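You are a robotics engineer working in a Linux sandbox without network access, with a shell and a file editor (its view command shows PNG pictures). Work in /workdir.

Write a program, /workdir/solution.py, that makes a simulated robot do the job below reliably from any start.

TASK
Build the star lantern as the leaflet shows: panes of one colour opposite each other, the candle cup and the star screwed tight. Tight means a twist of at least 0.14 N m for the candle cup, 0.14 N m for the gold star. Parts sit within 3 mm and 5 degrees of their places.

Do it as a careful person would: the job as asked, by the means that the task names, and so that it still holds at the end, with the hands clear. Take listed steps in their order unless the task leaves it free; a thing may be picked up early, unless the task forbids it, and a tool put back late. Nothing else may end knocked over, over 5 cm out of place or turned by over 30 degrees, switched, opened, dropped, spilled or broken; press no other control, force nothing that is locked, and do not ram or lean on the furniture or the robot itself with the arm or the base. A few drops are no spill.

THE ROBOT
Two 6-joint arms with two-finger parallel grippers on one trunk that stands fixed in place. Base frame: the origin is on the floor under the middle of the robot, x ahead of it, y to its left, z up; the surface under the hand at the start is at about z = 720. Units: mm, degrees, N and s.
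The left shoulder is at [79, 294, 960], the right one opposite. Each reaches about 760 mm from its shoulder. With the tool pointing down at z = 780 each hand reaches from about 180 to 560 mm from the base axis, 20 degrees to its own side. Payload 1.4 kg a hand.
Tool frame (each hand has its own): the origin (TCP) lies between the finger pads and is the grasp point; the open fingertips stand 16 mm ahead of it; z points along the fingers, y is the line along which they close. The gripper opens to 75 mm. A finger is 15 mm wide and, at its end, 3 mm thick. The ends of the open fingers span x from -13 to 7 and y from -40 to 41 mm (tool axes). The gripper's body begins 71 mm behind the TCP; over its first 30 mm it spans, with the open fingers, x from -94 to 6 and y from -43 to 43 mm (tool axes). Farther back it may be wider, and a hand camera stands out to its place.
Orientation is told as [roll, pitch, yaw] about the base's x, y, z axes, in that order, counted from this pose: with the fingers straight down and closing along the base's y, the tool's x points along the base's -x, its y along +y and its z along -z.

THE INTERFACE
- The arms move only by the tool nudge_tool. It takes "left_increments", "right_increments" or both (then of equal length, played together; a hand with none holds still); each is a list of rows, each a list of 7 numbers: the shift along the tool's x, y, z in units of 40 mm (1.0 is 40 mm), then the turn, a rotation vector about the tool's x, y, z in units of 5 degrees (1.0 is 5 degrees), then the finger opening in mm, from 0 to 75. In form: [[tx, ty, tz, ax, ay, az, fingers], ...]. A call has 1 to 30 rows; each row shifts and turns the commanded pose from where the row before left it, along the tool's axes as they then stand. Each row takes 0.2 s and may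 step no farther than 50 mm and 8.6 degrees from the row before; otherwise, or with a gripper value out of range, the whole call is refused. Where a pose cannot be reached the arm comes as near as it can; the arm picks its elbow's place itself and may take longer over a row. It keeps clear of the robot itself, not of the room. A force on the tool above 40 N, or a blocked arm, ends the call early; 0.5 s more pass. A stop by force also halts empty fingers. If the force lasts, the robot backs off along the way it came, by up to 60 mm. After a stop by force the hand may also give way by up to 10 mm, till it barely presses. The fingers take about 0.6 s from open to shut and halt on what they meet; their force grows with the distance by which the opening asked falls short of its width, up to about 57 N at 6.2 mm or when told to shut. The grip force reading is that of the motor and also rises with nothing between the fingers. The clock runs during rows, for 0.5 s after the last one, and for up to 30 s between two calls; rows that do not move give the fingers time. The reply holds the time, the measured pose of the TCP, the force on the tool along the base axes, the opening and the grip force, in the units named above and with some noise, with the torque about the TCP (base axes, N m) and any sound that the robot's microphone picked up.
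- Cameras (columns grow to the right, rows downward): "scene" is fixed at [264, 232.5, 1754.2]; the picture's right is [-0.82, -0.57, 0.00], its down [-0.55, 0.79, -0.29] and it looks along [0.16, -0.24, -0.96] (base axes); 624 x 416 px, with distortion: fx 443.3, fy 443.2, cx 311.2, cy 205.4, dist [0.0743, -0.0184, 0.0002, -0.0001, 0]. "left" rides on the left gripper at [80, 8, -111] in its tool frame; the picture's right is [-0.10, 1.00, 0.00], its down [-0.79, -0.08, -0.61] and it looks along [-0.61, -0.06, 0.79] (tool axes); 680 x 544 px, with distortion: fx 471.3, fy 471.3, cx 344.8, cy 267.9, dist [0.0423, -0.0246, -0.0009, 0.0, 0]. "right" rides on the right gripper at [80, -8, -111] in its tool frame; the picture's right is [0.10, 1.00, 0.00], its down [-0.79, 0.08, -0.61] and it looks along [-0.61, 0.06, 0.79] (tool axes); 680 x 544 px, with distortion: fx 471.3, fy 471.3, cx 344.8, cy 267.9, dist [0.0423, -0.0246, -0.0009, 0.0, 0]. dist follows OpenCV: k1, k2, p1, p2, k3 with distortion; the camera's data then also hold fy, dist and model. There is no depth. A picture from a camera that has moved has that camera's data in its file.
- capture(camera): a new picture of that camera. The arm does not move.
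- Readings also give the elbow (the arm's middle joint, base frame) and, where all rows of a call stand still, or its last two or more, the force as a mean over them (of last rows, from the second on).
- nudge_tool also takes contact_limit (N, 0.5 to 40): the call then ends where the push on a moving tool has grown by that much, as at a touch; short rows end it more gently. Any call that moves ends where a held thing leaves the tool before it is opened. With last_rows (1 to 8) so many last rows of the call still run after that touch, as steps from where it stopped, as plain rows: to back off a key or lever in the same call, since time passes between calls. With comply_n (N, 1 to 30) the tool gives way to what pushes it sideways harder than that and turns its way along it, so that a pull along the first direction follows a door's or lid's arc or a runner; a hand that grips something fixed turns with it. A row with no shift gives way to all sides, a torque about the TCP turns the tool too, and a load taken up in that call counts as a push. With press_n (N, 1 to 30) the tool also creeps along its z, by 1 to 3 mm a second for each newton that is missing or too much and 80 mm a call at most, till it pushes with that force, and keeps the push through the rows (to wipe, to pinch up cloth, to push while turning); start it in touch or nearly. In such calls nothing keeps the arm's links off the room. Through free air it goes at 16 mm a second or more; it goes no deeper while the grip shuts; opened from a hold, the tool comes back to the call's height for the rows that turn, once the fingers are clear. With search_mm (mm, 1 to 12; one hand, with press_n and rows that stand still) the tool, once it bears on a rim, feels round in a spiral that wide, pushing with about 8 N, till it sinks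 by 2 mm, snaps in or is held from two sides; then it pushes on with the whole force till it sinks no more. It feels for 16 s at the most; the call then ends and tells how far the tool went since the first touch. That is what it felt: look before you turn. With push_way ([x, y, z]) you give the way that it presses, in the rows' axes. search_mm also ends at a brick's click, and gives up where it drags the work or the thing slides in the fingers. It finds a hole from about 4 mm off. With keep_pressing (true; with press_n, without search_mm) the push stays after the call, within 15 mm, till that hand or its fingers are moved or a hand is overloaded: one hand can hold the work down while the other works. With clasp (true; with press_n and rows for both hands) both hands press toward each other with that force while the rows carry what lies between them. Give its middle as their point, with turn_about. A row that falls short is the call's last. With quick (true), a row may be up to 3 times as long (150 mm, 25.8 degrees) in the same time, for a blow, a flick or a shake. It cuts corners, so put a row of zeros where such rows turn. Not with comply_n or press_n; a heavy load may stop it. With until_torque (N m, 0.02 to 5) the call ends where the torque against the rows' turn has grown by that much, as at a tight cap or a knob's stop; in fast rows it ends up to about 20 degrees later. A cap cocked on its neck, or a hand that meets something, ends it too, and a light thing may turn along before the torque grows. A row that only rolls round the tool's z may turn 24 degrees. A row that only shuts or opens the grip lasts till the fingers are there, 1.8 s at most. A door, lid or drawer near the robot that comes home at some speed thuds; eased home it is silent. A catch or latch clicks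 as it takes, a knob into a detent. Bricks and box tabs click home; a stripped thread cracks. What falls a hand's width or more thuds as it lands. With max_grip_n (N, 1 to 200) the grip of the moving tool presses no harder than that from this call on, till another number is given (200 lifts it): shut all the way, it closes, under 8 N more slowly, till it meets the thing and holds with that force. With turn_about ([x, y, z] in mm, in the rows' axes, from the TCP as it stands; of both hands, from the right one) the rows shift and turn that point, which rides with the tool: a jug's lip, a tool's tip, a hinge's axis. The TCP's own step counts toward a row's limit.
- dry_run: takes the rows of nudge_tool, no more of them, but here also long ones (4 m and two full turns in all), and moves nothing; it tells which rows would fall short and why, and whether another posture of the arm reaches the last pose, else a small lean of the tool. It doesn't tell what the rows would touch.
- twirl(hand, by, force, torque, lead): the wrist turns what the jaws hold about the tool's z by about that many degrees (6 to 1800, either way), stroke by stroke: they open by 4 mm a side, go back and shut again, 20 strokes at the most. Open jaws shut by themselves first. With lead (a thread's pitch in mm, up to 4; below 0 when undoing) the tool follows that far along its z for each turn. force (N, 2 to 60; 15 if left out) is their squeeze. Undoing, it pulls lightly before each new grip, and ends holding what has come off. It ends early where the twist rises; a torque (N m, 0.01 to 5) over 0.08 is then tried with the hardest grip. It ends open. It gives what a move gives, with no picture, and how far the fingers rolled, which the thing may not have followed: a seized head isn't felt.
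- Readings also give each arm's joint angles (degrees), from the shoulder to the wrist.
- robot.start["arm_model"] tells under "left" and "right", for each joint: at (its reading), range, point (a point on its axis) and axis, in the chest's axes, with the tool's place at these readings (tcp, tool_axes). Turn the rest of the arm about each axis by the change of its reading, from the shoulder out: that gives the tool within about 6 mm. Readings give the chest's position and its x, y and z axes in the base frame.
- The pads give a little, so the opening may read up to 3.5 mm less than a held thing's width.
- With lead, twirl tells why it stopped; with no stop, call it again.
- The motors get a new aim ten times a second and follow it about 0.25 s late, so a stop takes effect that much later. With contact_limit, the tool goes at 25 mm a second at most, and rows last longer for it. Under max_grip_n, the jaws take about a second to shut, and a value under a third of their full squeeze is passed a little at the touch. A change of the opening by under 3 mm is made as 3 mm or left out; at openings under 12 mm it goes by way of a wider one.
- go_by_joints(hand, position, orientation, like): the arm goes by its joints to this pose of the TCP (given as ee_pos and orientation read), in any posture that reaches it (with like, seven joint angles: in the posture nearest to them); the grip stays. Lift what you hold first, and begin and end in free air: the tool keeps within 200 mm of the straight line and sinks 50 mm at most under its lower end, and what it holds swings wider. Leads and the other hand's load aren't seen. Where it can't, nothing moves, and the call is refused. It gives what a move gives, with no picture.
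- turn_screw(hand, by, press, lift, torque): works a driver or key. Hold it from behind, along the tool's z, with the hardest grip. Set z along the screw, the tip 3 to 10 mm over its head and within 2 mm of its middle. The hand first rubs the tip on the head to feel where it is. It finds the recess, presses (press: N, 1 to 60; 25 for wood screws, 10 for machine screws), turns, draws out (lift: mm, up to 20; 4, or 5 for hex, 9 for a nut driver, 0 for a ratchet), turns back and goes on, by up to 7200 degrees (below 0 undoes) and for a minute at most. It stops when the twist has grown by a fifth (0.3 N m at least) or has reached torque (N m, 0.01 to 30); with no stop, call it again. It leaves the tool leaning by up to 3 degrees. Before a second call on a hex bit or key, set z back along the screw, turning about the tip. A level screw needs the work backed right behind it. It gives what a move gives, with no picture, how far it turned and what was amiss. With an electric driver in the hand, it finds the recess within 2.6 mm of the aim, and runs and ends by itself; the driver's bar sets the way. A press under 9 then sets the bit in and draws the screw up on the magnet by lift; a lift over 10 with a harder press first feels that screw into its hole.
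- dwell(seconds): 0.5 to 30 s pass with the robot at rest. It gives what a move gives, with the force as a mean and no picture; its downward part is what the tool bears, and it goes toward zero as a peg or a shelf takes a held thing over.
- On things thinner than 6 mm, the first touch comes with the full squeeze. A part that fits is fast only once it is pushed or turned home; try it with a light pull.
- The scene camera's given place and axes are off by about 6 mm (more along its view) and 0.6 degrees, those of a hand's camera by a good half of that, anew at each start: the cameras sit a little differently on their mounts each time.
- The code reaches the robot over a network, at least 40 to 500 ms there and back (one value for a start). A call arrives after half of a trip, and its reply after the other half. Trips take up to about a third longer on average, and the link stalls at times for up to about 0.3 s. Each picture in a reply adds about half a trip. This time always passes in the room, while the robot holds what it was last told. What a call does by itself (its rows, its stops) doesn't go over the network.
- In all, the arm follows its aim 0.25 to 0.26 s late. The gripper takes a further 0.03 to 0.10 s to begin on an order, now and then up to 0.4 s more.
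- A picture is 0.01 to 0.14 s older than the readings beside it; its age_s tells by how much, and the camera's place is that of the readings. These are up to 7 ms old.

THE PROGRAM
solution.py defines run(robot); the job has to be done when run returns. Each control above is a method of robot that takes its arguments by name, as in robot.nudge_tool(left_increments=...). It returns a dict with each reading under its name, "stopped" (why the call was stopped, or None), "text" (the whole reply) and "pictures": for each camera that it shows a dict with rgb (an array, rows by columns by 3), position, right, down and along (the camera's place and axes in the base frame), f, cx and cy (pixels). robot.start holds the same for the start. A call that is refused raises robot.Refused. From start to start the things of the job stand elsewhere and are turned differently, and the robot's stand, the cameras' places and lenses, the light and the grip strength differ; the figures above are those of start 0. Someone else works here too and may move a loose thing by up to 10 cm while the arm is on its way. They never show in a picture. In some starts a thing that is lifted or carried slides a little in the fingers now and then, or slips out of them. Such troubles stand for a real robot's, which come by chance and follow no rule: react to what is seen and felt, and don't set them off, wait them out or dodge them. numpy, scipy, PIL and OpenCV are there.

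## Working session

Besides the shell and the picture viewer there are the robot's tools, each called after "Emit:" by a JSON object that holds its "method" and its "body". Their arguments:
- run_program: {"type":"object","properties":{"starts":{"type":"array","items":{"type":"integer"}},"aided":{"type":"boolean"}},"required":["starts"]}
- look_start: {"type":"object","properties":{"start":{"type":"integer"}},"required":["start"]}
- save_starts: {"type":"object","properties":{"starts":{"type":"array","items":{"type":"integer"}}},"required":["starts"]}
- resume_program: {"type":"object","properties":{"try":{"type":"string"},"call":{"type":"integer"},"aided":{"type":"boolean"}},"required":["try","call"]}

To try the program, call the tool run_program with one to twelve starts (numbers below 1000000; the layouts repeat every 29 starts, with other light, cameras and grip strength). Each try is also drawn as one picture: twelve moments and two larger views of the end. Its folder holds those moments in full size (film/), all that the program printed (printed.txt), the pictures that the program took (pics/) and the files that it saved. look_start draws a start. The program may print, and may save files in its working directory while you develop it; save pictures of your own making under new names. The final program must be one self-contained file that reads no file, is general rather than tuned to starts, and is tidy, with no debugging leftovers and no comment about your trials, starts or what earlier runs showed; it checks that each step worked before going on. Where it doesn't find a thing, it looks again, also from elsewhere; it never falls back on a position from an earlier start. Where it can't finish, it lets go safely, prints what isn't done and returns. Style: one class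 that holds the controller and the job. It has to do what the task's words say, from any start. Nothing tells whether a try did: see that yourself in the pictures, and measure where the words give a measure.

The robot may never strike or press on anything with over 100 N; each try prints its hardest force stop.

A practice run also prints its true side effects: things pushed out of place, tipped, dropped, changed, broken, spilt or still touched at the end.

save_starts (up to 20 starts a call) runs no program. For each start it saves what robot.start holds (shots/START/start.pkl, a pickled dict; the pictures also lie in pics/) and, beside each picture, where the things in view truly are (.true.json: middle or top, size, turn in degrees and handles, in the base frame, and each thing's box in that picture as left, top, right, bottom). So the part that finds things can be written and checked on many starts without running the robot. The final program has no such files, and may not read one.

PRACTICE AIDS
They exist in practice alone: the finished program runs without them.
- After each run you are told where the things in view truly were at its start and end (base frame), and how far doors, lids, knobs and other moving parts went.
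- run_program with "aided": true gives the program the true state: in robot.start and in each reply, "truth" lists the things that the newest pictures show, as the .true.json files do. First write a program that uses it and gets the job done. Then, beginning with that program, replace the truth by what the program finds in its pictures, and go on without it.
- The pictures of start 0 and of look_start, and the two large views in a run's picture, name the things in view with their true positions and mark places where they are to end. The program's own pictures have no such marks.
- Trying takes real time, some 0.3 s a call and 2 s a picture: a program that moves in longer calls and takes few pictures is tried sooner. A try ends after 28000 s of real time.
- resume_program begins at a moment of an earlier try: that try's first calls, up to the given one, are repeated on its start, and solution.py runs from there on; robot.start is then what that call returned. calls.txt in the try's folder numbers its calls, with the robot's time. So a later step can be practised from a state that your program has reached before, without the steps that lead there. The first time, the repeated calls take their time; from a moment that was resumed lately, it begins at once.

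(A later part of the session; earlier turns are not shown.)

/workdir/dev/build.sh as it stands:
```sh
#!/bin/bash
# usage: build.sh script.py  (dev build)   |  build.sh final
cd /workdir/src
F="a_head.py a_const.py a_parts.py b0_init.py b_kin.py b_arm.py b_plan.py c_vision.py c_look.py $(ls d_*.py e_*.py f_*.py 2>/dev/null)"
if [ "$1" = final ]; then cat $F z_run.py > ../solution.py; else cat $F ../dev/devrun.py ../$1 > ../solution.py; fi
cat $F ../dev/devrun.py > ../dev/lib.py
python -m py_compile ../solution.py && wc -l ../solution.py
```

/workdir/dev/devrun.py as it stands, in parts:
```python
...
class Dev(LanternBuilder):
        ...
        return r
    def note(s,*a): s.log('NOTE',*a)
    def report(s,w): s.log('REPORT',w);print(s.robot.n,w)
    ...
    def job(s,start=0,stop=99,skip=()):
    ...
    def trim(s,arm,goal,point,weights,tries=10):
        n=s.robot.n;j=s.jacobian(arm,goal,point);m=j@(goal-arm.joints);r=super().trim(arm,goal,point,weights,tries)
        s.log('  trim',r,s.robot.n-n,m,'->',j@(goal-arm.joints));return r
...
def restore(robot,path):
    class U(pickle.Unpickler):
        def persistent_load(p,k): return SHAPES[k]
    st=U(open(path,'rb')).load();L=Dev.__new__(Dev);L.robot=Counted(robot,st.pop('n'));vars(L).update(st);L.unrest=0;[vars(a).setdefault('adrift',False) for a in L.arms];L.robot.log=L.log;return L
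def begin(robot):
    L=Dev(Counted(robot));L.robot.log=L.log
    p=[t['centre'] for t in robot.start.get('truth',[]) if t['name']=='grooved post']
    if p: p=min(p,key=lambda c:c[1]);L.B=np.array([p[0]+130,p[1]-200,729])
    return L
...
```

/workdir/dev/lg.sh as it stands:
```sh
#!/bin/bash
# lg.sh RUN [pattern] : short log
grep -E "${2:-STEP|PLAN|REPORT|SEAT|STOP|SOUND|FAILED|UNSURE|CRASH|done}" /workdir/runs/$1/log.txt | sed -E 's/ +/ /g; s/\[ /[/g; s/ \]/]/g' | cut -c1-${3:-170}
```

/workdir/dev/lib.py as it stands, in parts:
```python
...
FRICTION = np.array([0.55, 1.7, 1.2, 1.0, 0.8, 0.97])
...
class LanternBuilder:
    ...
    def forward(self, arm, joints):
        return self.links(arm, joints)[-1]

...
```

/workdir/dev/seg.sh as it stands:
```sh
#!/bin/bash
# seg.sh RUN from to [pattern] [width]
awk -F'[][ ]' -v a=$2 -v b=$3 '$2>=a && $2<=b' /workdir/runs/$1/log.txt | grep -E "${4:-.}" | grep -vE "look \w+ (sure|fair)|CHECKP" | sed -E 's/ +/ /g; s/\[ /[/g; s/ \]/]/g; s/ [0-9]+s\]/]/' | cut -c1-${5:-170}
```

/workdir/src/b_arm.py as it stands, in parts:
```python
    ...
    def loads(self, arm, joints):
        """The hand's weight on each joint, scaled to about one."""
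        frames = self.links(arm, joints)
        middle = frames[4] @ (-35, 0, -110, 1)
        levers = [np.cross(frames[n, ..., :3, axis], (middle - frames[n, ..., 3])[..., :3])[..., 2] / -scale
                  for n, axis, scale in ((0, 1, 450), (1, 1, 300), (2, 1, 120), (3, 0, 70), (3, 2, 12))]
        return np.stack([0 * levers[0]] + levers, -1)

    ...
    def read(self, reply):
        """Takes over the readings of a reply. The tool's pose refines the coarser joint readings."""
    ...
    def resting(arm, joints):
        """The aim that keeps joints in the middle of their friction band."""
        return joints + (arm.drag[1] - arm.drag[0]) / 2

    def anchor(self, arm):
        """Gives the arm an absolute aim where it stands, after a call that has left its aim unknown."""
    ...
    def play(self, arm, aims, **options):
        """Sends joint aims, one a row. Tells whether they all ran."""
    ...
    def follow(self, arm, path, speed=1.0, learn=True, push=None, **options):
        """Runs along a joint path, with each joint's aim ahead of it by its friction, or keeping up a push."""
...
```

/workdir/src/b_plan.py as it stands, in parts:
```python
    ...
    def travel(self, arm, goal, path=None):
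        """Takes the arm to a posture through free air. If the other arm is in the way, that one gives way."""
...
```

```bash
cd /workdir && for s in 0 1 4; do echo == $s; dev/lg.sh 023_start$s "STEP|PLAN|REPORT|SEAT|STOP|SOUND|FAILED|CRASH|done" 130 | grep -v "not to be found"; done
```

```text
== 0
[23 76s] STEP 0 candle cup cpu 11
[26 85s] PLAN cup left 3.95 grip [0. 0. 25.] tilt 35 berth h0 lean0 cpu 0
[93 200s] SEAT cup 0.75 [0.18 0.05 4.21 0.05 -0.21 0.14]
[94 209s] STEP 1 screwing the cup tight cpu 24
[253 575s] STEP 2 candle cpu 37
[256 585s] PLAN candle left 3.97 grip [0. 0. 52.] tilt 30 berth h0 lean0 cpu 0
[296 659s] SEAT candle 0.75 [0.05 -0.53 -0.13 0.15 0.13 0.18]
[297 667s] STEP 3 far right post cpu 45
[297 667s] PLAN post left 4.25 grip [0. 0. 128.] tilt 60 berth h0 lean0 cpu 0
[317 704s] REPORT the grip on the post has missed; trying again
[320 712s] PLAN post left 4.38 grip [0. 0. 95.] tilt 60 berth h0 lean0 cpu 0
[340 747s] REPORT the grip on the post has missed; trying again
[343 757s] PLAN post left 4.68 grip [-6.13 0. 117.14] tilt 50 berth h0 lean0 cpu 0
[443 913s] SEAT post 0.86 [0.54 -0.33 -0.1 -0.04 0.06 0.23]
[445 923s] STEP 4 far left post cpu 69
[445 923s] PLAN post left 3.85 grip [0. 0. 112.] tilt 40 berth h0 lean0 cpu 0
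[510 1031s] SEAT post 0.81 [0.28 0.01 -0.04 0.01 0.07 0.7]
[512 1041s] STEP 5 near right post cpu 79
[512 1041s] PLAN post left 4.35 grip [0. 0. 112.] tilt 40 berth h0 lean0 cpu 0
[749 1382s] SEAT post 0.72 [0.44 -0.39 0.04 -0.17 0.05 0.58]
[751 1393s] STEP 6 near left post cpu 111
[751 1393s] PLAN post left 3.22 grip [0. 0. 95.] tilt 20 berth h0 lean0 cpu 0
[806 1493s] SEAT post 0.66 [-0.15 -0.49 0.44 -0.03 0.45 0.71]
[808 1504s] STEP 7 far red pane cpu 123
[808 1504s] PLAN pane left 2.33 grip [0. 0. 119.] tilt 85 berth h16 lean0 cpu 0
[810 1507s] REPORT no free way for the left arm; trying again
[810 1507s] PLAN pane left 2.26 grip [0. 0. 119.] tilt 85 berth h16 lean0 cpu 0
[812 1511s] REPORT no free way for the left arm; trying again
[812 1511s] PLAN pane left 1.9 grip [0. 0. 119.] tilt 85 berth h16 lean0 cpu 0
[815 1515s] STOP nudge_tool stopped in row 20 (left hand): the held thing left the tool; the commanded pose is now the measured on
[937 1712s] SEAT pane 0.36 [0.07 -0.04 0.08 0.03 -0. 0.02]
[937 1712s] REPORT the pane is not on its seat; trying again
[1082 2118s] FAILED 7 far red pane the pane could not be put in
== 1
[24 77s] STEP 0 candle cup cpu 10
[27 88s] PLAN cup right 3.92 grip [0. 0. 25.] tilt 40 berth h0 lean0 cpu 0
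[96 205s] SEAT cup 0.69 [0.29 0.16 4.19 0.3 -0.08 -0.23]
[98 216s] STEP 1 screwing the cup tight cpu 22
[284 633s] STEP 2 candle cpu 39
[287 640s] PLAN candle right 3.97 grip [0. 0. 52.] tilt 40 berth h0 lean0 cpu 0
[337 724s] SEAT candle 0.69 [-0.16 0.35 -0.19 -0.38 -0.04 0.]
[339 735s] STEP 3 far right post cpu 47
[339 735s] PLAN post right 3.86 grip [0. 0. 112.] tilt 80 berth h0 lean0 cpu 0
[387 822s] SEAT post 0.77 [-0.23 0.19 0.86 -0.13 0.05 0.56]
[389 833s] STEP 4 far left post cpu 57
[389 833s] PLAN post right 2.62 grip [-6.93 0. 132.] tilt 60 via cpu 2
[414 881s] PLAN post left 2.34 grip [0. 6.93 132.] tilt 60 berth h0 lean0 cpu 0
[454 961s] SEAT post 0.75 [0.42 1.55 0.14 -0.09 -0.01 -1.03]
[455 969s] STEP 5 near right post cpu 71
[455 969s] PLAN post left 4.16 grip [0. 0. 112.] tilt 60 berth h0 lean0 cpu 0
[695 1338s] REPORT the post does not go in; trying again
[695 1338s] PLAN post left 3.36 grip [0. 0. 112.] tilt 60 berth h0 lean0 cpu 0
[837 1544s] SEAT post 0.67 [0.07 1.34 0.54 -0.2 -0.03 3.54]
[838 1552s] STEP 6 near left post cpu 130
[838 1552s] PLAN post left 3.12 grip [0. 0. 112.] tilt 30 berth h0 lean0 cpu 0
[944 1731s] SEAT post 0.81 [-0.46 0.57 0.01 -0.56 0.22 0.09]
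[945 1739s] STEP 7 far red pane cpu 148
[945 1739s] PLAN pane right 3.01 grip [0. 0. 112.] tilt 75 berth h128 lean16 cpu 0
[1309 2315s] SEAT pane 0.12 [-0. 0.16 -0.63 -0.1 -0.01 0.42]
[1309 2315s] REPORT the pane is not on its seat; trying again
[1495 2863s] FAILED 7 far red pane the pane could not be put in
== 4
[23 69s] STEP 0 candle cup cpu 10
[26 77s] PLAN cup right 3.95 grip [0. 0. 25.] tilt 35 berth h0 lean0 cpu 0
[100 184s] SEAT cup 0.71 [0.21 -0.24 4.22 -0.07 -0.23 0.35]
[102 194s] STEP 1 screwing the cup tight cpu 21
[326 601s] STOP nudge_tool stopped in row 6 (right hand): the held thing left the tool; the commanded pose is now the measured one
[424 773s] STEP 2 candle cpu 42
[427 780s] PLAN candle right 3.97 grip [0. 0. 52.] tilt 30 berth h0 lean0 cpu 0
[475 853s] SEAT candle 0.75 [0.28 0.21 -0.21 -0.17 0.45 0.09]
[477 863s] STEP 3 far right post cpu 51
[477 863s] PLAN post right 4.06 grip [0. 0. 112.] tilt 80 berth h0 lean0 cpu 0
[527 941s] SEAT post 0.71 [0.09 0.23 -0.05 0.23 0.34 -0.8]
[529 952s] STEP 4 far left post cpu 62
[529 952s] PLAN post left 2.58 grip [0. 6.93 132.] tilt 60 berth h0 lean0 cpu 0
[646 1130s] SEAT post 0.15 [-0.37 -0.1 1.62 0.27 0.18 0.72]
[646 1130s] REPORT the post is not on its seat; trying again
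[648 1133s] PLAN post right 2.93 grip [-7.52 0. 114.74] tilt 70 via cpu 1
[672 1183s] PLAN post right 2.99 grip [0. 7.88 113.39] tilt 80 berth h0 lean0 cpu 0
[745 1294s] SEAT post 0.78 [0.87 -0. 0.12 0.11 0.24 -1.18]
[747 1304s] STEP 5 near right post cpu 99
[747 1304s] PLAN post left 4.09 grip [0. 0. 112.] tilt 70 berth h0 lean0 cpu 0
[877 1502s] SEAT post 0.71 [0.26 0.65 -0.27 0.2 0.42 1.26]
[878 1511s] STEP 6 near left post cpu 128
[878 1511s] REPORT no grip reaches the post; trying again
[878 1511s] REPORT no grip reaches the post; trying again
[878 1511s] REPORT no grip reaches the post; trying again
[878 1511s] REPORT no grip reaches the post; trying again
[878 1511s] REPORT no grip reaches the post; trying again
[878 1511s] REPORT no grip reaches the post; trying again
[878 1511s] REPORT no grip reaches the post; trying again
[878 1511s] REPORT no grip reaches the post; trying again
[878 1511s] REPORT no grip reaches the post; trying again
[878 1511s] REPORT no grip reaches the post; trying again
[878 1511s] FAILED 6 near left post the post could not be put in
```

View /workdir/runs/023_start0/film.png

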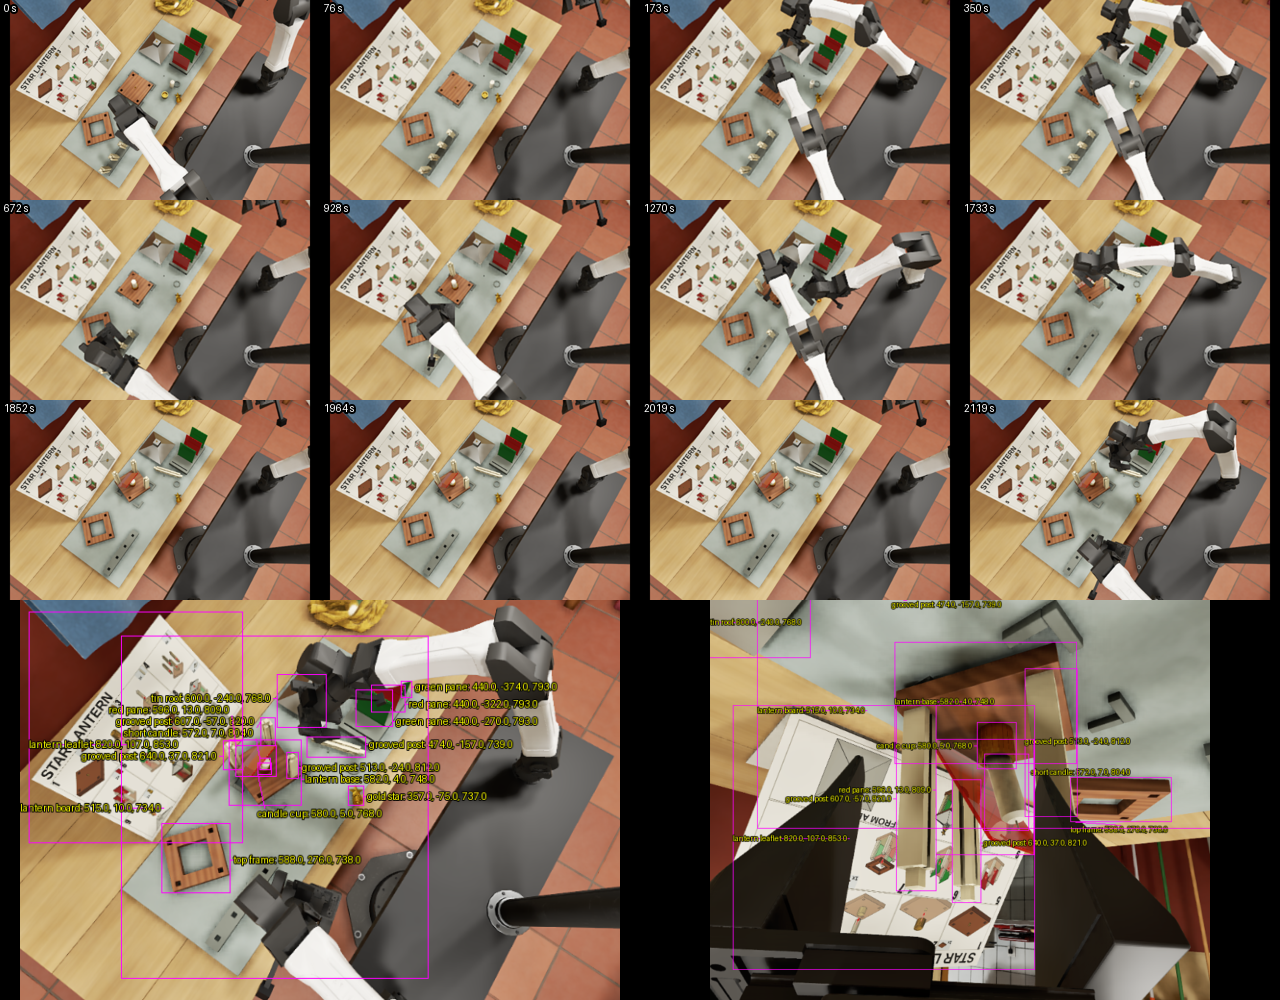

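```bash
cd /workdir && dev/seg.sh 023_start0 297 341 . 190; echo; dev/seg.sh 023_start0 512 750 "line|SWUNG|measure|UNSURE|SHORT|obs" 150 | head -70
```

```text
[297] STEP 3 far right post cpu 45
[297] PLAN post left 4.25 grip [0. 0. 128.] tilt 60 berth h0 lean0 cpu 0
[300] measure post 0.77 307 chg [-0.12 0.04 -0.2 -0.19 -1.63 1.4] vague 5.88 true [2.3 -0.3 0.2] t0 y-90.0
[313] trim False 10 [1.45 3.24 6.9 0.29 -0.47 0.18] -> [6.93 2.99 14.74 -0.39 2.24 -1.21]
[317] SHORT left [-0.57 1.95 0.95 -3.91 0.35 0.41] goal [22.15 -1.7 75.93 -136.91 -16.48 -8.38] time: 704.0
[317] REPORT the grip on the post has missed; trying again
[320] measure post 0.89 413 chg [0.1 0.03 0.13 0.21 1.71 -1.21] vague 0.7 true [-0.1 -0. 0.1] t0 y-90.0
[320] PLAN post left 4.38 grip [0. 0. 95.] tilt 60 berth h0 lean0 cpu 0
[322] measure post 0.73 381 chg [0.13 0.15 -0.71 -0.1 -0.64 1.35] vague 4.25 true [0.7 -0.3 0.8] t0 y-90.0
[335] trim False 10 [1.17 2.99 6.65 0.15 -0.24 0.33] -> [-2.51 0.26 2.67 -1.35 5.7 -1.11]
[339] SHORT left [-0.72 2.89 0.71 -3.52 0.54 0.05] goal [21.89 11.56 76.89 -153.54 -16.24 -8.32] time: 745.7
[340] REPORT the grip on the post has missed; trying again

[514] measure post 0.79 352 chg [0.7 0.21 0.02 0.02 0.19 0.31] vague 3.91 true [-1. -0.2 -0.] t0 y-90.0
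[528] look left UNSURE 0.41 314 chg [0. 0. 0. 0. 0. 0.] cpu 0.3
[528] measure post 0.78 290 chg [-0.02 0.01 -0.46 0.11 0.19 0.18] vague 4.28 true [-4.9 -5.4 0.7] t1 y179.0
[532] look left UNSURE 0.4 317 chg [0. 0. 0. 0. 0. 0.] cpu 0.4
[532] measure post 0.7 493 chg [-4.16 -5.14 -0.03 -0.38 0.58 0.13] vague 0.36 true [-1.4 -0.8 0.2] t1 y179.0
[543] line False [1.33 -11.07 23.95 -0.89 -0.45 0.04]
[545] measure post 0.73 414 chg [3.32 4.78 -0.37 0.16 -0.4 0.14] vague 0.29 true [0.4 -0.7 0.8] t0 y-179.0
[545] obs [3.76 0.99 6.29 -0.02 -0.02 1.48] base [0.16 -0.68 -0.47]
[551] line False [3.91 1.02 6.29 -0.02 -0.01 1.47]
[553] look left UNSURE 0.4 339 chg [0. 0. 0. 0. 0. 0.] cpu 0.3
[553] measure post 0.74 413 chg [-1.45 -2.2 0.63 -0.32 0.36 0.32] vague 0.37 true [-1.2 -1.6 0.3] t0 y180.0
[553] obs [-0.18 -2.96 3.83 0.09 -0.16 0.28] base [0.08 -0.55 -0.51]
[563] line False [-0.06 -3.13 3.81 0.1 -0.15 0.32]
[565] measure post 0.73 415 chg [0.9 1.94 -0.3 0.1 -0.23 -0.17] vague 0.34 true [0.1 -0.6 1.1] t1 y-179.0
[565] obs [1.84 -2.7 4.98 0.44 -0.31 1.36] base [0.18 -0.62 -0.41]
[576] line False [1.65 -2.54 4.97 0.45 -0.3 1.26]
[578] measure post 0.77 413 chg [0.52 0.65 -0.06 0.02 0.02 -0.2] vague 0.28 true [-0.3 -0.3 1.3] t1 y-179.0
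[578] obs [2.15 -0.33 4.81 -0.71 0.29 0.51] base [0.21 -0.6 -0.44]
[588] line False [2.15 -0.37 4.8 -0.71 0.29 0.54]
[590] measure post 0.73 415 chg [0.06 -0.01 -0. 0.05 0.04 0.1] vague 0.3 true [0.1 -0.8 1.4] t1 y-179.0
[590] obs [3.54 -2.21 7.72 -0.94 0.47 1.43] base [0.22 -0.59 -0.45]
[601] line False [3.54 -2.25 7.71 -0.93 0.47 1.45]
[604] off SWUNG3 [2.1 -2.7 -1.92 0.15 0.46 1.84] F [-8.5 4.3 4.1] aim-q [0.03 2.01 1.28 -0.22 0.06 0.] w 19.2
[606] measure post 0.74 415 chg [-0.68 -0.56 0.21 -0.11 0.11 0.09] vague 0.26 true [0.2 -0.7 0.9] t1 y-178.0
[606] obs [0.29 -5.25 -0.88 -0.14 0.62 1.78] base [0.23 -0.63 -0.42]
[610] measure post 0.78 290 chg [0.8 2.76 -0.61 0.69 -0.05 -0.08] vague 3.62 true [0. -1.2 0.7] t1 y-179.0
[613] measure post 0.78 415 chg [0.87 0.82 -0.22 0.05 -0.06 -0.05] vague 0.35 true [0.6 -0.2 1.] t1 y-179.0
[613] obs [-0.68 3.5 9.09 0.81 1.02 0.55] base [0.12 -0.72 -0.33]
[617] line False [-0.68 3.75 9.1 0.81 1.03 0.43]
[619] measure post 0.76 424 chg [-1.11 -0.88 -0.09 0.11 0. 0.1] vague 0.35 true [0.1 -1.1 0.4] t0 y-179.0
[619] obs [-0.75 -3.36 4.64 0.12 0.01 0.76] base [0.27 -0.78 -0.32]
[627] line False [-0.91 -3.29 4.64 0.13 0.02 0.76]
[629] measure post 0.75 425 chg [0.86 1.08 0.2 -0.2 -0.02 0.04] vague 0.3 true [0.7 -1. 0.8] t0 y-179.0
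[629] obs [3.16 0.84 6.28 -0.49 0.21 1.48] base [0.24 -0.79 -0.3]
[640] line False [3.18 0.87 6.28 -0.49 0.22 1.45]
[642] measure post 0.78 487 chg [-0.6 -0.65 -0.09 0.11 0.11 0.22] vague 0.37 true [0.4 -0.6 0.8] t1 y-179.0
[642] obs [7.53 -8.1 13.32 -0.22 -1.2 1.65] base [0.3 -0.69 -0.27]
[653] line False [7.45 -8.18 13.32 -0.22 -1.19 1.62]
[655] measure post 0.69 460 chg [0.35 0.73 -0.11 -0.07 -0.02 0.2] vague 0.37 true [0.1 -1.1 0.5] t0 y-179.0
[655] obs [5.42 -2.01 8.6 -0.44 -0.3 1.8] base [0.31 -0.75 -0.34]
[666] line False [5.47 -2. 8.6 -0.44 -0.3 1.86]
[668] measure post 0.76 461 chg [-0.19 -0.45 0.06 -0.02 -0.04 -0.35] vague 0.33 true [0.5 -0.8 0.2] t1 y-178.0
[668] obs [2.2 -3.73 6.86 -0.72 0.37 1.71] base [0.31 -0.8 -0.29]
[673] line False [2.17 -3.64 6.86 -0.72 0.38 1.66]
[676] off SWUNG3 [2.26 -1.82 -1.78 -0.13 0.41 0.58] F [-5.5 3.3 5.3] aim-q [0. 2.24 0.95 0. 0. -0.04] w 19.2
[678] measure post 0.74 422 chg [0.04 -0.29 0.4 0.03 -0.02 -0.08] vague 0.28 true [0.3 -1.1 0.6] t0 y-179.0
[678] obs [2.35 -2.63 -0.56 -0.2 0.4 0.63] base [0.35 -0.71 -0.29]
[682] measure post 0.8 290 chg [0.11 2.14 -0.76 0.67 0. -0.13] vague 3.63 true [-0.2 -2.3 0.9] t1 y-180.0
[685] measure post 0.75 416 chg [0.44 -0.01 -0.28 0.09 0.04 -0.22] vague 0.42 true [0.2 -0.9 0.1] t1 y-180.0
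[685] obs [1.25 1.3 9.99 0.64 0.47 0.12] base [0.32 -0.71 -0.31]
[696] line False [1.25 1.2 10. 0.64 0.48 0.13]
[698] measure post 0.73 460 chg [-0.54 0.24 -0.2 0.01 -0.02 0.31] vague 0.33 true [0.5 -1.4 1.] t0 y-178.0
[698] obs [2.35 -2.64 8.07 -0.38 0.24 1.94] base [0.33 -0.78 -0.3]
[703] line False [2.33 -2.56 8.08 -0.38 0.24 1.93]
[705] measure post 0.74 413 chg [0.03 -0.46 0.27 -0.01 -0.01 -0.23] vague 0.33 true [-0.2 -0.5 -0.] t0 y-180.0
[705] obs [0.68 -1.29 4.12 -0.23 -0.26 -0.02] base [0.28 -0.7 -0.27]
[707] line False [0.71 -1.34 4.13 -0.23 -0.25 -0.05]
[709] measure post 0.74 412 chg [0.12 0.34 -0. 0.07 -0.02 -0.05] vague 0.32 true [0. -0.4 0.2] t0 y-180.0
[709] obs [1.66 -0.06 3.9 0.07 -0.38 0.11] base [0.31 -0.7 -0.3]
[712] line False [1.66 -0.08 3.9 0.07 -0.38 0.13]
[714] measure post 0.74 413 chg [-0.08 -0.2 0.1 -0.05 0.01 -0.05] vague 0.33 true [0.4 -0.3 0.2] t0 y-179.0
[714] obs [0.88 -1.51 4.94 -0.19 -0.06 0.47] base [0.34 -0.67 -0.27]
[724] line False [0.84 -1.53 4.94 -0.19 -0.05 0.44]
[726] measure post 0.71 462 chg [-0.21 0.35 -0.41 0.01 0.03 0.43] vague 0.36 true [0.4 -1.4 0.8] t0 y-178.0
[726] obs [4.26 -2.61 8.29 -0.33 -0.33 1.69] base [0.44 -0.71 -0.32]
[735] line False [4.2 -2.6 8.29 -0.33 -0.32 1.74]
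[738] off SWUNG3 [-0.22 -0.28 -14.9 0.45 0.83 0.7] F [-5.5 3.9 2.] aim-q [0. 1. 0.72 0.43 -0.01 -0.02] w 19.2
[740] measure post 0.75 396 chg [0.55 -0.36 0.21 -0.13 0. -0.3] vague 0.33 true [0.5 -0.6 0.4] t1 y-179.0
[740] obs [0.39 -0.52 -14.29 0.35 0.86 0.56] base [0.41 -0.73 -0.29]
[749] measure post 0.72 560 chg [0.69 -0.43 0.03 -0.16 0.04 0.67] vague 0.27 true [0.3 -0.3 0.1] t0 y-180.0
```

```bash
cd /workdir && dev/seg.sh 023_start0 297 750 "trim" 150 | head -30; sed -n 300,314p runs/023_start0/calls.txt | cut -c1-200
```

```text
[313] trim False 10 [1.45 3.24 6.9 0.29 -0.47 0.18] -> [6.93 2.99 14.74 -0.39 2.24 -1.21]
[335] trim False 10 [1.17 2.99 6.65 0.15 -0.24 0.33] -> [-2.51 0.26 2.67 -1.35 5.7 -1.11]
[359] trim False 10 [0.79 2.28 6. 0.04 -0.03 0.24] -> [-3.78 -0.86 -1.13 -0.37 2.01 -0.23]
[377] trim True 7 [-1.13 3.56 -1.45 0.45 -0.02 0.23] -> [-0.3 0.28 -1.44 -0.91 -0.53 0.97]
[385] trim True 5 [-0.8 -0.5 3.9 -0.28 -0.26 -0.21] -> [-0.44 0.35 -0.48 -0.33 -0.49 0.04]
[406] trim True 4 [1.42 -0.85 9.04 -0.46 -0.59 0.06] -> [-0.52 0.32 -0.89 -0.3 -0.23 0.16]
[416] trim True 5 [0.77 -1.2 7.95 -0.36 -0.44 -0.05] -> [0.02 -0.32 -0.21 -0.01 -0.13 -0.13]
[425] trim True 7 [-0.77 0.5 -0.59 0.11 -0.04 -0.19] -> [-0.88 0.34 -1.85 0.02 -0.03 -0.12]
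[428] trim True 1 [-0.29 -0.84 -1.59 -0.09 -0.11 -0.18] -> [-0.39 0.33 -1.7 0.32 -0.1 -0.49]
[460] trim False 10 [-1.66 1.2 2.1 0.07 0.5 -0.07] -> [0.3 0.53 3.23 0.12 1.37 -1.26]
[476] trim True 5 [-1.34 -0.15 -2.15 0.03 0.18 -0.22] -> [-0.75 0.33 -1.83 -0.11 0.05 0.45]
[486] trim True 8 [-0.88 0.26 -2.41 -0.25 0.06 0.58] -> [-0.06 -0.24 1.4 -0.45 -0.22 0.67]
[496] trim True 8 [-0.15 -0.81 1.56 -0.5 -0.23 0.6] -> [0.83 0.15 1.04 -0.08 -0.46 -0.03]
[523] trim True 7 [2.56 2.48 6.17 -0.02 -0.6 -0.34] -> [-1.84 0.69 -0.16 -0.4 1.06 -0.46]
[543] trim False 10 [-3.25 1.78 1.37 0.22 0.31 -0.01] -> [-1.03 0.66 -2.3 0.07 -0.66 -1.34]
[551] trim True 5 [-3.59 4.51 -2.57 0.38 0.56 0.03] -> [0.6 -0.15 1.71 -0.68 0.02 -0.04]
[563] trim False 10 [1.63 2.04 1.13 -0.35 -0.28 -0.33] -> [-1.35 0.69 -0.33 -0.66 -0.29 -1.77]
[576] trim False 10 [-0.81 -0.43 2.9 0.08 -0.11 -0.04] -> [0.33 0.54 0.36 0.48 -0.69 -0.54]
[588] trim False 10 [-0.61 -0.71 0.26 0.45 -0.74 -0.55] -> [-1.56 1.24 -2.61 0.81 -0.99 -1.38]
[601] trim False 10 [-2.68 2.25 2.19 -0.07 0.32 -0.07] -> [0.7 -0.1 1.68 -0.34 -0.71 -1.98]
[617] trim True 3 [-0.07 1.85 5.46 -0.02 -0.28 0.22] -> [0.06 -0.1 0.46 -0.29 -0.44 -0.84]
[627] trim True 7 [-3.21 0.99 0.78 0.15 0.38 -0.19] -> [0.13 0.24 -0.81 0.07 -0.64 -1.15]
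[640] trim False 10 [-0.34 3.27 -1.6 0.24 0.12 0.05] -> [-7.36 4.98 -8.62 0.08 0.75 -1.72]
[653] trim False 10 [-2.24 1.06 2.73 -0.19 0.28 -0.27] -> [-2.94 2.8 -3.87 0.17 -0.11 -1.35]
[666] trim False 10 [-4.12 0.71 -1.4 0.21 0.47 -0.28] -> [-1.37 1.38 -1.74 0.4 -0.8 -2.15]
[673] trim True 4 [-4.51 2.52 -1.87 0.44 0.43 -0.21] -> [0.17 0.26 -0.62 0.07 -0.57 -0.64]
[696] trim False 10 [-0.33 -0.94 9.6 -0.49 -0.52 -0.09] -> [-1.62 1.32 -3.03 0.13 -0.69 -1.65]
[703] trim True 4 [-2.63 1.06 -1.3 0.09 0.3 -0.21] -> [0.58 -0.51 1.13 -0.09 -0.13 -0.22]
[707] trim True 2 [0.92 0.4 0.79 -0.03 -0.19 0.05] -> [0.09 -0.48 1.04 -0.22 -0.11 -0.15]
[712] trim True 3 [-0.08 -0.93 1. -0.33 -0.06 -0.13] -> [0.35 -0.07 0.14 -0.15 -0.34 -0.55]
300 676.3 s capture
301 678.1 s nudge_tool
302 681.3 s nudge_tool
303 683.0 s nudge_tool
304 684.4 s nudge_tool
305 685.8 s nudge_tool
306 687.1 s nudge_tool
307 688.5 s nudge_tool
308 689.8 s nudge_tool
309 691.3 s nudge_tool
310 692.7 s nudge_tool
311 694.0 s nudge_tool
312 695.6 s nudge_tool
313 697.0 s nudge_tool
314 698.2 s nudge_tool
```

```bash
cd /workdir && python - <<'E'
import re
p='dev/devrun.py';s=open(p).read()
s=s.replace("    def note(s,*a)","""    def play(s,arm,aims,**k):
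        a0,q0,n=arm.aimed,arm.joints,s.robot.n;r=super().play(arm,aims,**k)
        if not getattr(s,'offline',0):
            with open('plays.pkl','ab') as f: pickle.dump(dict(n=n,arm=arm.name,a0=a0,q0=q0,aims=np.array(aims),q1=arm.joints,raw=s.reply[arm.name+'_joint angles'],ok=r,held=arm.held and arm.held.kind,tag=getattr(s,'tag',None),F=s.reply[arm.name+'_wrist_force'],T=s.reply[arm.name+'_wrist_torque'],w=arm.width,t=s.reply['time'],text=s.reply['text'].split('\\ntime')[0][:300] if not s.reply['text'].startswith('time') else '',rest=s.resting(arm,np.zeros(6)),kick=arm.kick.copy()),f)
        return r
    def note(s,*a)""")
s=s.replace("r=super().trim(arm,goal,point,weights,tries)","s.tag='trim';r=super().trim(arm,goal,point,weights,tries);s.tag=None")
s+='''
def plays(run):
    out=[]
    with open(run+'/plays.pkl','rb') as f:
        while True:
            try: out.append(pickle.load(f))
            except EOFError: return out
'''
open(p,'w').write(s)
E
cat > t/r1.py <<'E'
def run(robot):
    L=restore(robot,'/workdir/runs/023_start0/ck/step3.pkl')
    old=Dev.report
    def rep(s,w): old(s,w);raise KeyError
    Dev.report=rep
    L.job(3,4)
    print(L.reply['text'])
E
dev/build.sh t/r1.py; grep CHECKP runs/023_start0/log.txt
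```

```text
1919 ../solution.py
[23 76s] CHECKPOINT step0 23
[94 209s] CHECKPOINT step1 94
[253 575s] CHECKPOINT step2 253
[297 667s] CHECKPOINT step3 297
[445 923s] CHECKPOINT step4 445
[512 1041s] CHECKPOINT step5 512
[751 1393s] CHECKPOINT step6 751
[808 1504s] CHECKPOINT step7 808
```

Emit:
{"method": "resume_program", "body": {"try": "023_start0", "call": 297, "aided": true}}

```text
start 0: the program ran to its end; ended at 769 s after 54 calls; force stops 0; side effects: none; picture: runs/024_start0/film.png
truly, at the start (base frame, mm): short candle middle [415.0, -103.0, 765.0], turned -8.0 degrees; grooved post middle [430.0, 210.0, 807.0], turned -90.0 degrees; grooved post middle [430.0, 270.0, 807.0], turned -90.0 degrees; grooved post middle [430.0, 330.0, 807.0], turned -90.0 degrees; grooved post middle [430.0, 390.0, 807.0], turned -90.0 degrees; red pane middle [440.0, -217.0, 793.0], turned 0.0 degrees; green pane middle [440.0, -269.0, 793.0], turned 0.0 degrees; red pane middle [440.0, -321.0, 793.0], turned 0.0 degrees; green pane middle [440.0, -373.0, 793.0], turned 0.0 degrees; top frame middle [588.0, 276.0, 738.0], turned -38.0 degrees; tin roof middle [600.0, -240.0, 768.0], turned -90.0 degrees; candle cup middle [415.0, -41.0, 744.0], turned -148.0 degrees; gold star middle [357.0, -75.0, 737.0], turned 36.0 degrees; lantern board middle [515.0, 10.0, 734.0], turned -90.0 degrees; lantern base middle [560.0, 10.0, 742.0], turned -90.0 degrees; yellow t-shirt middle [685.0, -532.0, 758.0], its own corners (two of the hem, then the upper outer ends) [[687.0, -605.0, 721.0], [677.0, -544.0, 721.0], [771.0, -477.0, 721.0], [605.0, -586.0, 721.0]], the middle of its top edge [687.0, -452.0, 732.0], 18% lying open
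truly, at the end (base frame, mm): short candle middle [561.0, 8.0, 797.0], turned -55.0 degrees; grooved post middle [430.0, 210.0, 807.0], turned -90.0 degrees; grooved post middle [430.0, 270.0, 807.0], turned -90.0 degrees; grooved post middle [430.0, 330.0, 807.0], turned -90.0 degrees; grooved post middle [611.0, -41.0, 811.0], turned -90.0 degrees; red pane middle [440.0, -218.0, 793.0], turned 0.0 degrees; green pane middle [440.0, -270.0, 793.0], turned 0.0 degrees; red pane middle [440.0, -322.0, 793.0], turned 0.0 degrees; green pane middle [440.0, -374.0, 793.0], turned 0.0 degrees; top frame middle [588.0, 276.0, 738.0], turned -38.0 degrees; tin roof middle [600.0, -240.0, 768.0], turned -90.0 degrees; candle cup middle [561.0, 9.0, 762.0], turned -22.0 degrees; lantern base middle [561.0, 9.0, 742.0], turned -90.0 degrees; lantern board middle [515.0, 10.0, 734.0], turned -90.0 degrees; lantern leaflet middle [820.0, 107.0, 853.0], turned -84.0 degrees
done 351 calls 769.2 s cpu 11
time: 769.2
left_ee_pos: [566.4, -48.6, 867.0]
left_orientation: [1.8, -65.6, -0.2]
left_wrist_force: [-0.1, -0.2, -0.3]
left_wrist_torque: [0.01, -0.01, 0.01]
left_gripper_width: 75.1
left_grip_force: 0.0
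left_joint angles: [43.4, 50.9, 0.0, 78.9, -7.0, 130.2, 21.8]
left_elbow: [223.0, 145.1, 1126.1]
right_ee_pos: [278.3, -471.3, 1036.6]
right_orientation: [0.0, -26.3, -38.0]
right_wrist_force: [-0.5, 0.1, 1.2]
right_wrist_torque: [0.05, 0.03, -0.01]
right_gripper_width: 75.1
right_grip_force: 0.0
right_joint angles: [-38.1, -12.3, 0.0, 103.7, 62.3, 90.0, -0.1]
right_elbow: [32.0, -278.0, 1218.0]
right joints allow a turn about the tool's z of: [120.0, -120.0]
chest position: [-0.1, -0.0, 960.2]
chest axes: [[1.0, 0.0, 0.0], [0.0, 1.0, 0.0], [0.0, 0.0, 1.0]]
```

```bash
cd /workdir && dev/seg.sh 024_start0 297 750 "trim|SHORT|PLAN" 150 | head; cat > dev/pp.py <<'E'
import sys;sys.path.insert(0,'/workdir/dev')
from lib import *
np.set_printoptions(precision=2,suppress=True,linewidth=200,sign=' ',floatmode='fixed')
P=plays('/workdir/runs/'+sys.argv[1]);a,b=int(sys.argv[2]),int(sys.argv[3])
for p in P:
    if a<=p['n']<=b:
        if p['tag']=='trim': print(p['n'],'pulse',p['aims'][0]-p['rest']-p['q0'],'want',p['aims'][-1]-p['rest']-p['q0'],'gone',p['q1']-p['q0'],p['text'])
        else: print(p['n'],len(p['aims']),'q',p['q1'].round(0),'aim-q',p['aims'][-1]-p['rest']-p['q1'],p['text'])
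E
python dev/pp.py 024_start0 297 325
```

```text
[297] PLAN post left 4.25 grip [0. 0. 128.] tilt 60 berth h0 lean0 cpu 0
[313] trim False 10 [2.19 3.91 6.7 0.32 -0.43 0.28] -> [-3.46 -0.32 4.05 -1.03 3.8 -1.36]
[332] trim True 9 [-0.56 0.94 1.92 0.07 -0.26 -0.08] -> [-0.16 -0.02 -0.13 -0.15 -0.28 -0.08]
297 35 q [  22.00   -5.00   68.00 -120.00  -18.00  -11.00] aim-q [ 0.73 -2.60 -1.05  2.59 -0.29 -0.24] 
300 1 q [  22.00   -5.00   68.00 -120.00  -18.00  -11.00] aim-q [ 0.68 -2.46 -1.02  2.55 -0.25 -0.24] 
301 12 q [  19.00    9.00   64.00 -132.00  -14.00   -8.00] aim-q [ 0.54 -1.96 -0.86  1.84 -0.74 -0.64] 
302 5 q [  19.00    8.00   64.00 -132.00  -15.00   -8.00] aim-q [ 0.45 -1.13 -0.76  1.44 -0.07 -0.23] 
303 pulse [ 0.82 -3.86  0.00 -1.97  1.48  0.00] want [ 0.26 -0.65  0.00 -0.62  0.34  0.00] gone [ 0.00  0.26  0.19 -3.30  1.06  0.00] 
304 pulse [ 0.00  0.00  2.55  1.55 -1.16  1.16] want [ 0.00  0.00  0.39  0.23 -0.19  0.34] gone [ 0.00  1.30  1.95 -0.97  0.00  0.53] 
305 pulse [ 0.00 -4.89 -1.62 -1.87  0.00  0.00] want [ 0.00 -1.26 -0.51 -0.78  0.00  0.00] gone [-0.04 -0.30 -0.05 -2.93  0.05  0.00] 
306 pulse [ 0.00 -4.55  0.00  2.19  0.00  0.94] want [ 0.00 -0.60  0.00  0.62  0.00  0.23] gone [-0.01  0.23  0.01 -0.69  0.04  0.38] 
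307 pulse [ 0.00 -4.62  0.00  2.86  0.00  0.00] want [ 0.00 -0.67  0.00  1.03  0.00  0.00] gone [-0.22  0.28  0.17 -0.60  0.06  0.00] 
308 pulse [ 0.88 -4.74  0.00  3.15  0.00  0.00] want [ 0.17 -0.79  0.00  1.07  0.00  0.00] gone [-0.01  0.28  0.07 -0.28  0.19  0.02] 
309 pulse [ 0.93 -4.93  0.00  3.41  0.00  0.00] want [ 0.10 -0.98  0.00  1.08  0.00  0.00] gone [ 0.00 -0.01 -0.01 -0.21  0.04  0.00] 
310 pulse [ 1.01 -4.90  0.00  3.83  0.00  0.00] want [ 0.08 -0.95  0.00  1.26  0.00  0.00] gone [-0.01 -0.02  0.00 -0.03  0.16  0.00] 
311 pulse [ 0.00 -4.89  0.00  3.85  0.00  0.00] want [ 0.00 -0.94  0.00  1.29  0.00  0.00] gone [ 0.00  0.42  0.02 -0.12  0.00  0.00] 
312 pulse [ 0.00 -5.18  0.00  3.76  0.00  0.75] want [ 0.00 -1.23  0.00  1.20  0.00  0.11] gone [-0.03 -0.02  0.06 -0.46  0.00  0.20] 
313 3 q [  19.00   11.00   67.00 -142.00  -13.00   -7.00] aim-q [ 0.05 -1.39 -0.06  2.05  0.00 -0.17] 
314 12 q [  19.00    1.00   66.00 -132.00  -13.00   -7.00] aim-q [ 0.05 -0.82 -1.29  2.35 -0.02 -0.03] 
316 34 q [-40.00  54.00 -22.00 -92.00  37.00  19.00] aim-q [ 0.09 -0.74  0.16 -0.42 -0.22 -0.51] 
319 27 q [  8.00  52.00 -42.00 -29.00  28.00  63.00] aim-q [ 0.12 -0.33  0.88  0.87 -0.30 -0.28] 
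322 5 q [-40.00  56.00 -22.00 -94.00  37.00  20.00] aim-q [-0.04 -0.57  0.89 -0.63  0.07 -0.27] 
323 pulse [ 0.00 -4.15  0.00  2.88  0.00 -1.42] want [ 0.00 -0.25  0.00  0.31  0.00 -0.20] gone [ 0.00 -0.65 -0.02  1.15  0.00 -0.28] 
324 pulse [ 0.00  2.20  0.00 -1.50  0.00  0.78] want [ 0.00  0.31  0.00 -0.66  0.00  0.19] gone [ 0.00  1.10 -0.03 -0.88  0.02  0.12] 
325 pulse [ 0.00 -4.32  0.00  0.00  0.00  0.00] want [ 0.00 -0.62  0.00  0.00  0.00  0.00] gone [ 0.00 -1.20  0.09 -0.07  0.01  0.00] 
```

```bash
cd /workdir && cat > t/r2.py <<'E'
def run(robot):
    np.set_printoptions(precision=2,suppress=True,linewidth=200,sign=' ',floatmode='fixed')
    L=restore(robot,'/workdir/runs/023_start0/ck/step3.pkl');arm=L.arms[0]
    print('drag',arm.drag,'\nkick',arm.kick)
    def band(q):
        e=[]
        for s in (1,-1):
            L.play(arm,np.linspace(arm.aimed,q-s*2.5*FRICTION,4)[1:])
            L.play(arm,[*np.linspace(arm.aimed,q+s*2*FRICTION,12)[1:],q+s*2*FRICTION]);e.append(arm.joints-arm.aimed)
        print('q',q.round(0),'centre',(e[0]+e[1])/2,'half',(e[1]-e[0])/2)
    Q=np.array([[22,-12,62,-112,-18,-11],[38,-12,14,-28,0,0],[-10,35,-22,-72,20,20.]])
    for k in range(2):
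        for q in Q:
            L.travel(arm,q);band(q)
        L.anchor(arm);print('anchored')
E
dev/build.sh t/r2.py
```

```text
1927 ../solution.py
```

Emit:
{"method": "resume_program", "body": {"try": "023_start0", "call": 297}}

```text
start 0: the program ran to its end; ended at 762 s after 32 calls; force stops 0; side effects: none; picture: runs/025_start0/film.png
truly, at the start (base frame, mm): short candle middle [415.0, -103.0, 765.0], turned -8.0 degrees; grooved post middle [430.0, 210.0, 807.0], turned -90.0 degrees; grooved post middle [430.0, 270.0, 807.0], turned -90.0 degrees; grooved post middle [430.0, 330.0, 807.0], turned -90.0 degrees; grooved post middle [430.0, 390.0, 807.0], turned -90.0 degrees; red pane middle [440.0, -217.0, 793.0], turned 0.0 degrees; green pane middle [440.0, -269.0, 793.0], turned 0.0 degrees; red pane middle [440.0, -321.0, 793.0], turned 0.0 degrees; green pane middle [440.0, -373.0, 793.0], turned 0.0 degrees; top frame middle [588.0, 276.0, 738.0], turned -38.0 degrees; tin roof middle [600.0, -240.0, 768.0], turned -90.0 degrees; candle cup middle [415.0, -41.0, 744.0], turned -148.0 degrees; gold star middle [357.0, -75.0, 737.0], turned 36.0 degrees; lantern board middle [515.0, 10.0, 734.0], turned -90.0 degrees; lantern base middle [560.0, 10.0, 742.0], turned -90.0 degrees; yellow t-shirt middle [685.0, -532.0, 758.0], its own corners (two of the hem, then the upper outer ends) [[687.0, -605.0, 721.0], [677.0, -544.0, 721.0], [771.0, -477.0, 721.0], [605.0, -586.0, 721.0]], the middle of its top edge [687.0, -452.0, 732.0], 18% lying open
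truly, at the end (base frame, mm): short candle middle [561.0, 8.0, 797.0], turned -55.0 degrees; grooved post middle [430.0, 210.0, 807.0], turned -90.0 degrees; grooved post middle [430.0, 330.0, 807.0], turned -90.0 degrees; grooved post middle [430.0, 390.0, 807.0], turned -90.0 degrees; red pane middle [440.0, -218.0, 793.0], turned 0.0 degrees; green pane middle [440.0, -270.0, 793.0], turned 0.0 degrees; red pane middle [440.0, -322.0, 793.0], turned 0.0 degrees; green pane middle [440.0, -374.0, 793.0], turned 0.0 degrees; top frame middle [588.0, 276.0, 738.0], turned -38.0 degrees; tin roof middle [600.0, -240.0, 768.0], turned -90.0 degrees; candle cup middle [561.0, 9.0, 762.0], turned -22.0 degrees; gold star middle [357.0, -75.0, 737.0], turned 36.0 degrees; lantern leaflet middle [820.0, 107.0, 853.0], turned -84.0 degrees; lantern base middle [561.0, 9.0, 742.0], turned -90.0 degrees; lantern board middle [515.0, 10.0, 734.0], turned -90.0 degrees
drag [[ 0.74  1.80  0.79  1.11  1.03  1.13]
 [ 0.71  1.30  1.06  0.88  0.84  0.97]] 
kick [[ 0.88  3.51  1.02  1.41  1.11  1.30]
 [ 0.61  1.54  2.24  1.26  1.00  0.73]]
q [  22.00  -12.00   62.00 -112.00  -18.00  -11.00] centre [-0.52  1.32  1.15 -2.16  0.60  0.44] half [ 0.43  0.60  1.00  1.29  0.97  0.75]
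q [ 38.00 -12.00  14.00 -28.00   0.00   0.00] centre [-0.47 -0.31  2.27 -1.56  0.23  0.70] half [ 0.70  0.65  1.08  1.16  0.74  0.77]
q [-10.00  35.00 -22.00 -72.00  20.00  20.00] centre [-0.07  0.64  0.87 -1.12  0.05  0.35] half [ 0.67  1.51  1.35  1.00  0.74  0.75]
anchored
q [  22.00  -12.00   62.00 -112.00  -18.00  -11.00] centre [ 0.16  0.11  0.23 -0.07  0.05 -0.07] half [ 0.47  0.59  0.94  1.25  0.82  0.73]
q [ 38.00 -12.00  14.00 -28.00   0.00   0.00] centre [-0.03  0.13  0.05  0.15  0.06  0.18] half [ 0.58  0.89  1.07  0.93  0.80  0.72]
q [-10.00  35.00 -22.00 -72.00  20.00  20.00] centre [ 0.04  0.56 -0.51  0.38 -0.07  0.02] half [ 0.57  1.70  0.94  1.12  0.75  0.77]
anchored
```

```bash
cd /workdir && cat > t/r3.py <<'E'
def run(robot):
    L=begin(robot);rng=np.random.default_rng(int(abs(robot.start['right_ee_pos'][1])*10));out=[]
    for arm in L.arms: L.anchor(arm)
    for arm in L.arms:
        L.follow(arm,np.linspace(arm.joints,arm.home,8))
    for arm in L.arms:
        n=0
        while n<14:
            q=rng.uniform((-10,-15,-45,-150,-50,-60),(40,65,70,-15,50,60))*(arm.side,1,1,1,1,1)
            path=np.linspace(arm.joints,q,10);T=L.forward(arm,path)
            if T[:,2,3].min()<930 or T[-1,2,3]>1150 or T[:,0,3].min()<230 or T[:,0,3].max()>640 or (T[:,1,3]*arm.side).min()<60 or T[-1,2,2]>0.2: continue
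            L.follow(arm,path,learn=False);L.anchor(arm);n+=1;e=[]
            for s in (1,-1):
                L.play(arm,np.linspace(arm.aimed,q-s*2.5*FRICTION,4)[1:])
                L.play(arm,[*np.linspace(arm.aimed,q+s*2*FRICTION,8)[1:],q+s*2*FRICTION]);e.append(arm.joints-arm.aimed)
            c=(e[0]+e[1])/2;d=(e[1]-e[0])/2;pul=[]
            for k in range(8):
                w=rng.choice([-1,1],6);a=rng.uniform(1.0,2.1,6)*(rng.random(6)<0.7);b=arm.joints
                L.play(arm,[b-c+w*a*d]*2+[b-c]);pul.append((w,a,arm.joints-b))
            out.append((arm.name,q,L.loads(arm,q),c,d,pul))
        L.follow(arm,np.linspace(arm.joints,arm.home,8),learn=False)
    pickle.dump(out,open('band.pkl','wb'))
E
dev/build.sh t/r3.py
```

```text
1934 ../solution.py
```

Emit:
{"method": "run_program", "body": {"starts": [0,5,10], "aided": true}}

```text
start 0: the simulator could not run this start; take another

start 5: the simulator could not run this start; take another

start 10: the program ran to its end; ended at 673 s after 402 calls; force stops 0; side effects: none; picture: runs/026_start10/film.png
truly, at the start (base frame, mm): short candle middle [478.0, -187.0, 765.0], turned -147.0 degrees; grooved post middle [530.0, 110.0, 807.0], turned -90.0 degrees; grooved post middle [530.0, 170.0, 807.0], turned -90.0 degrees; grooved post middle [530.0, 230.0, 807.0], turned -90.0 degrees; grooved post middle [530.0, 290.0, 807.0], turned -90.0 degrees; red pane middle [540.0, -317.0, 793.0], turned 0.0 degrees; green pane middle [540.0, -369.0, 793.0], turned 0.0 degrees; red pane middle [540.0, -421.0, 793.0], turned 0.0 degrees; green pane middle [540.0, -473.0, 793.0], turned 0.0 degrees; top frame middle [743.0, 214.0, 738.0], turned -180.0 degrees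; tin roof middle [703.0, -415.0, 768.0], turned 28.0 degrees; candle cup middle [516.0, -136.0, 744.0], turned 131.0 degrees; gold star middle [552.0, -196.0, 737.0], turned -171.0 degrees
truly, at the end (base frame, mm): short candle middle [478.0, -187.0, 765.0], turned -147.0 degrees; grooved post middle [530.0, 110.0, 807.0], turned -90.0 degrees; grooved post middle [530.0, 170.0, 807.0], turned -90.0 degrees; grooved post middle [530.0, 230.0, 807.0], turned -90.0 degrees; grooved post middle [530.0, 290.0, 807.0], turned -90.0 degrees; red pane middle [540.0, -317.0, 793.0], turned 0.0 degrees; green pane middle [540.0, -369.0, 793.0], turned 0.0 degrees; red pane middle [540.0, -421.0, 793.0], turned 0.0 degrees; green pane middle [540.0, -473.0, 793.0], turned 0.0 degrees; top frame middle [743.0, 214.0, 738.0], turned -180.0 degrees; tin roof middle [703.0, -415.0, 768.0], turned 28.0 degrees; candle cup middle [516.0, -136.0, 744.0], turned 131.0 degrees; gold star middle [552.0, -196.0, 737.0], turned -171.0 degrees
```

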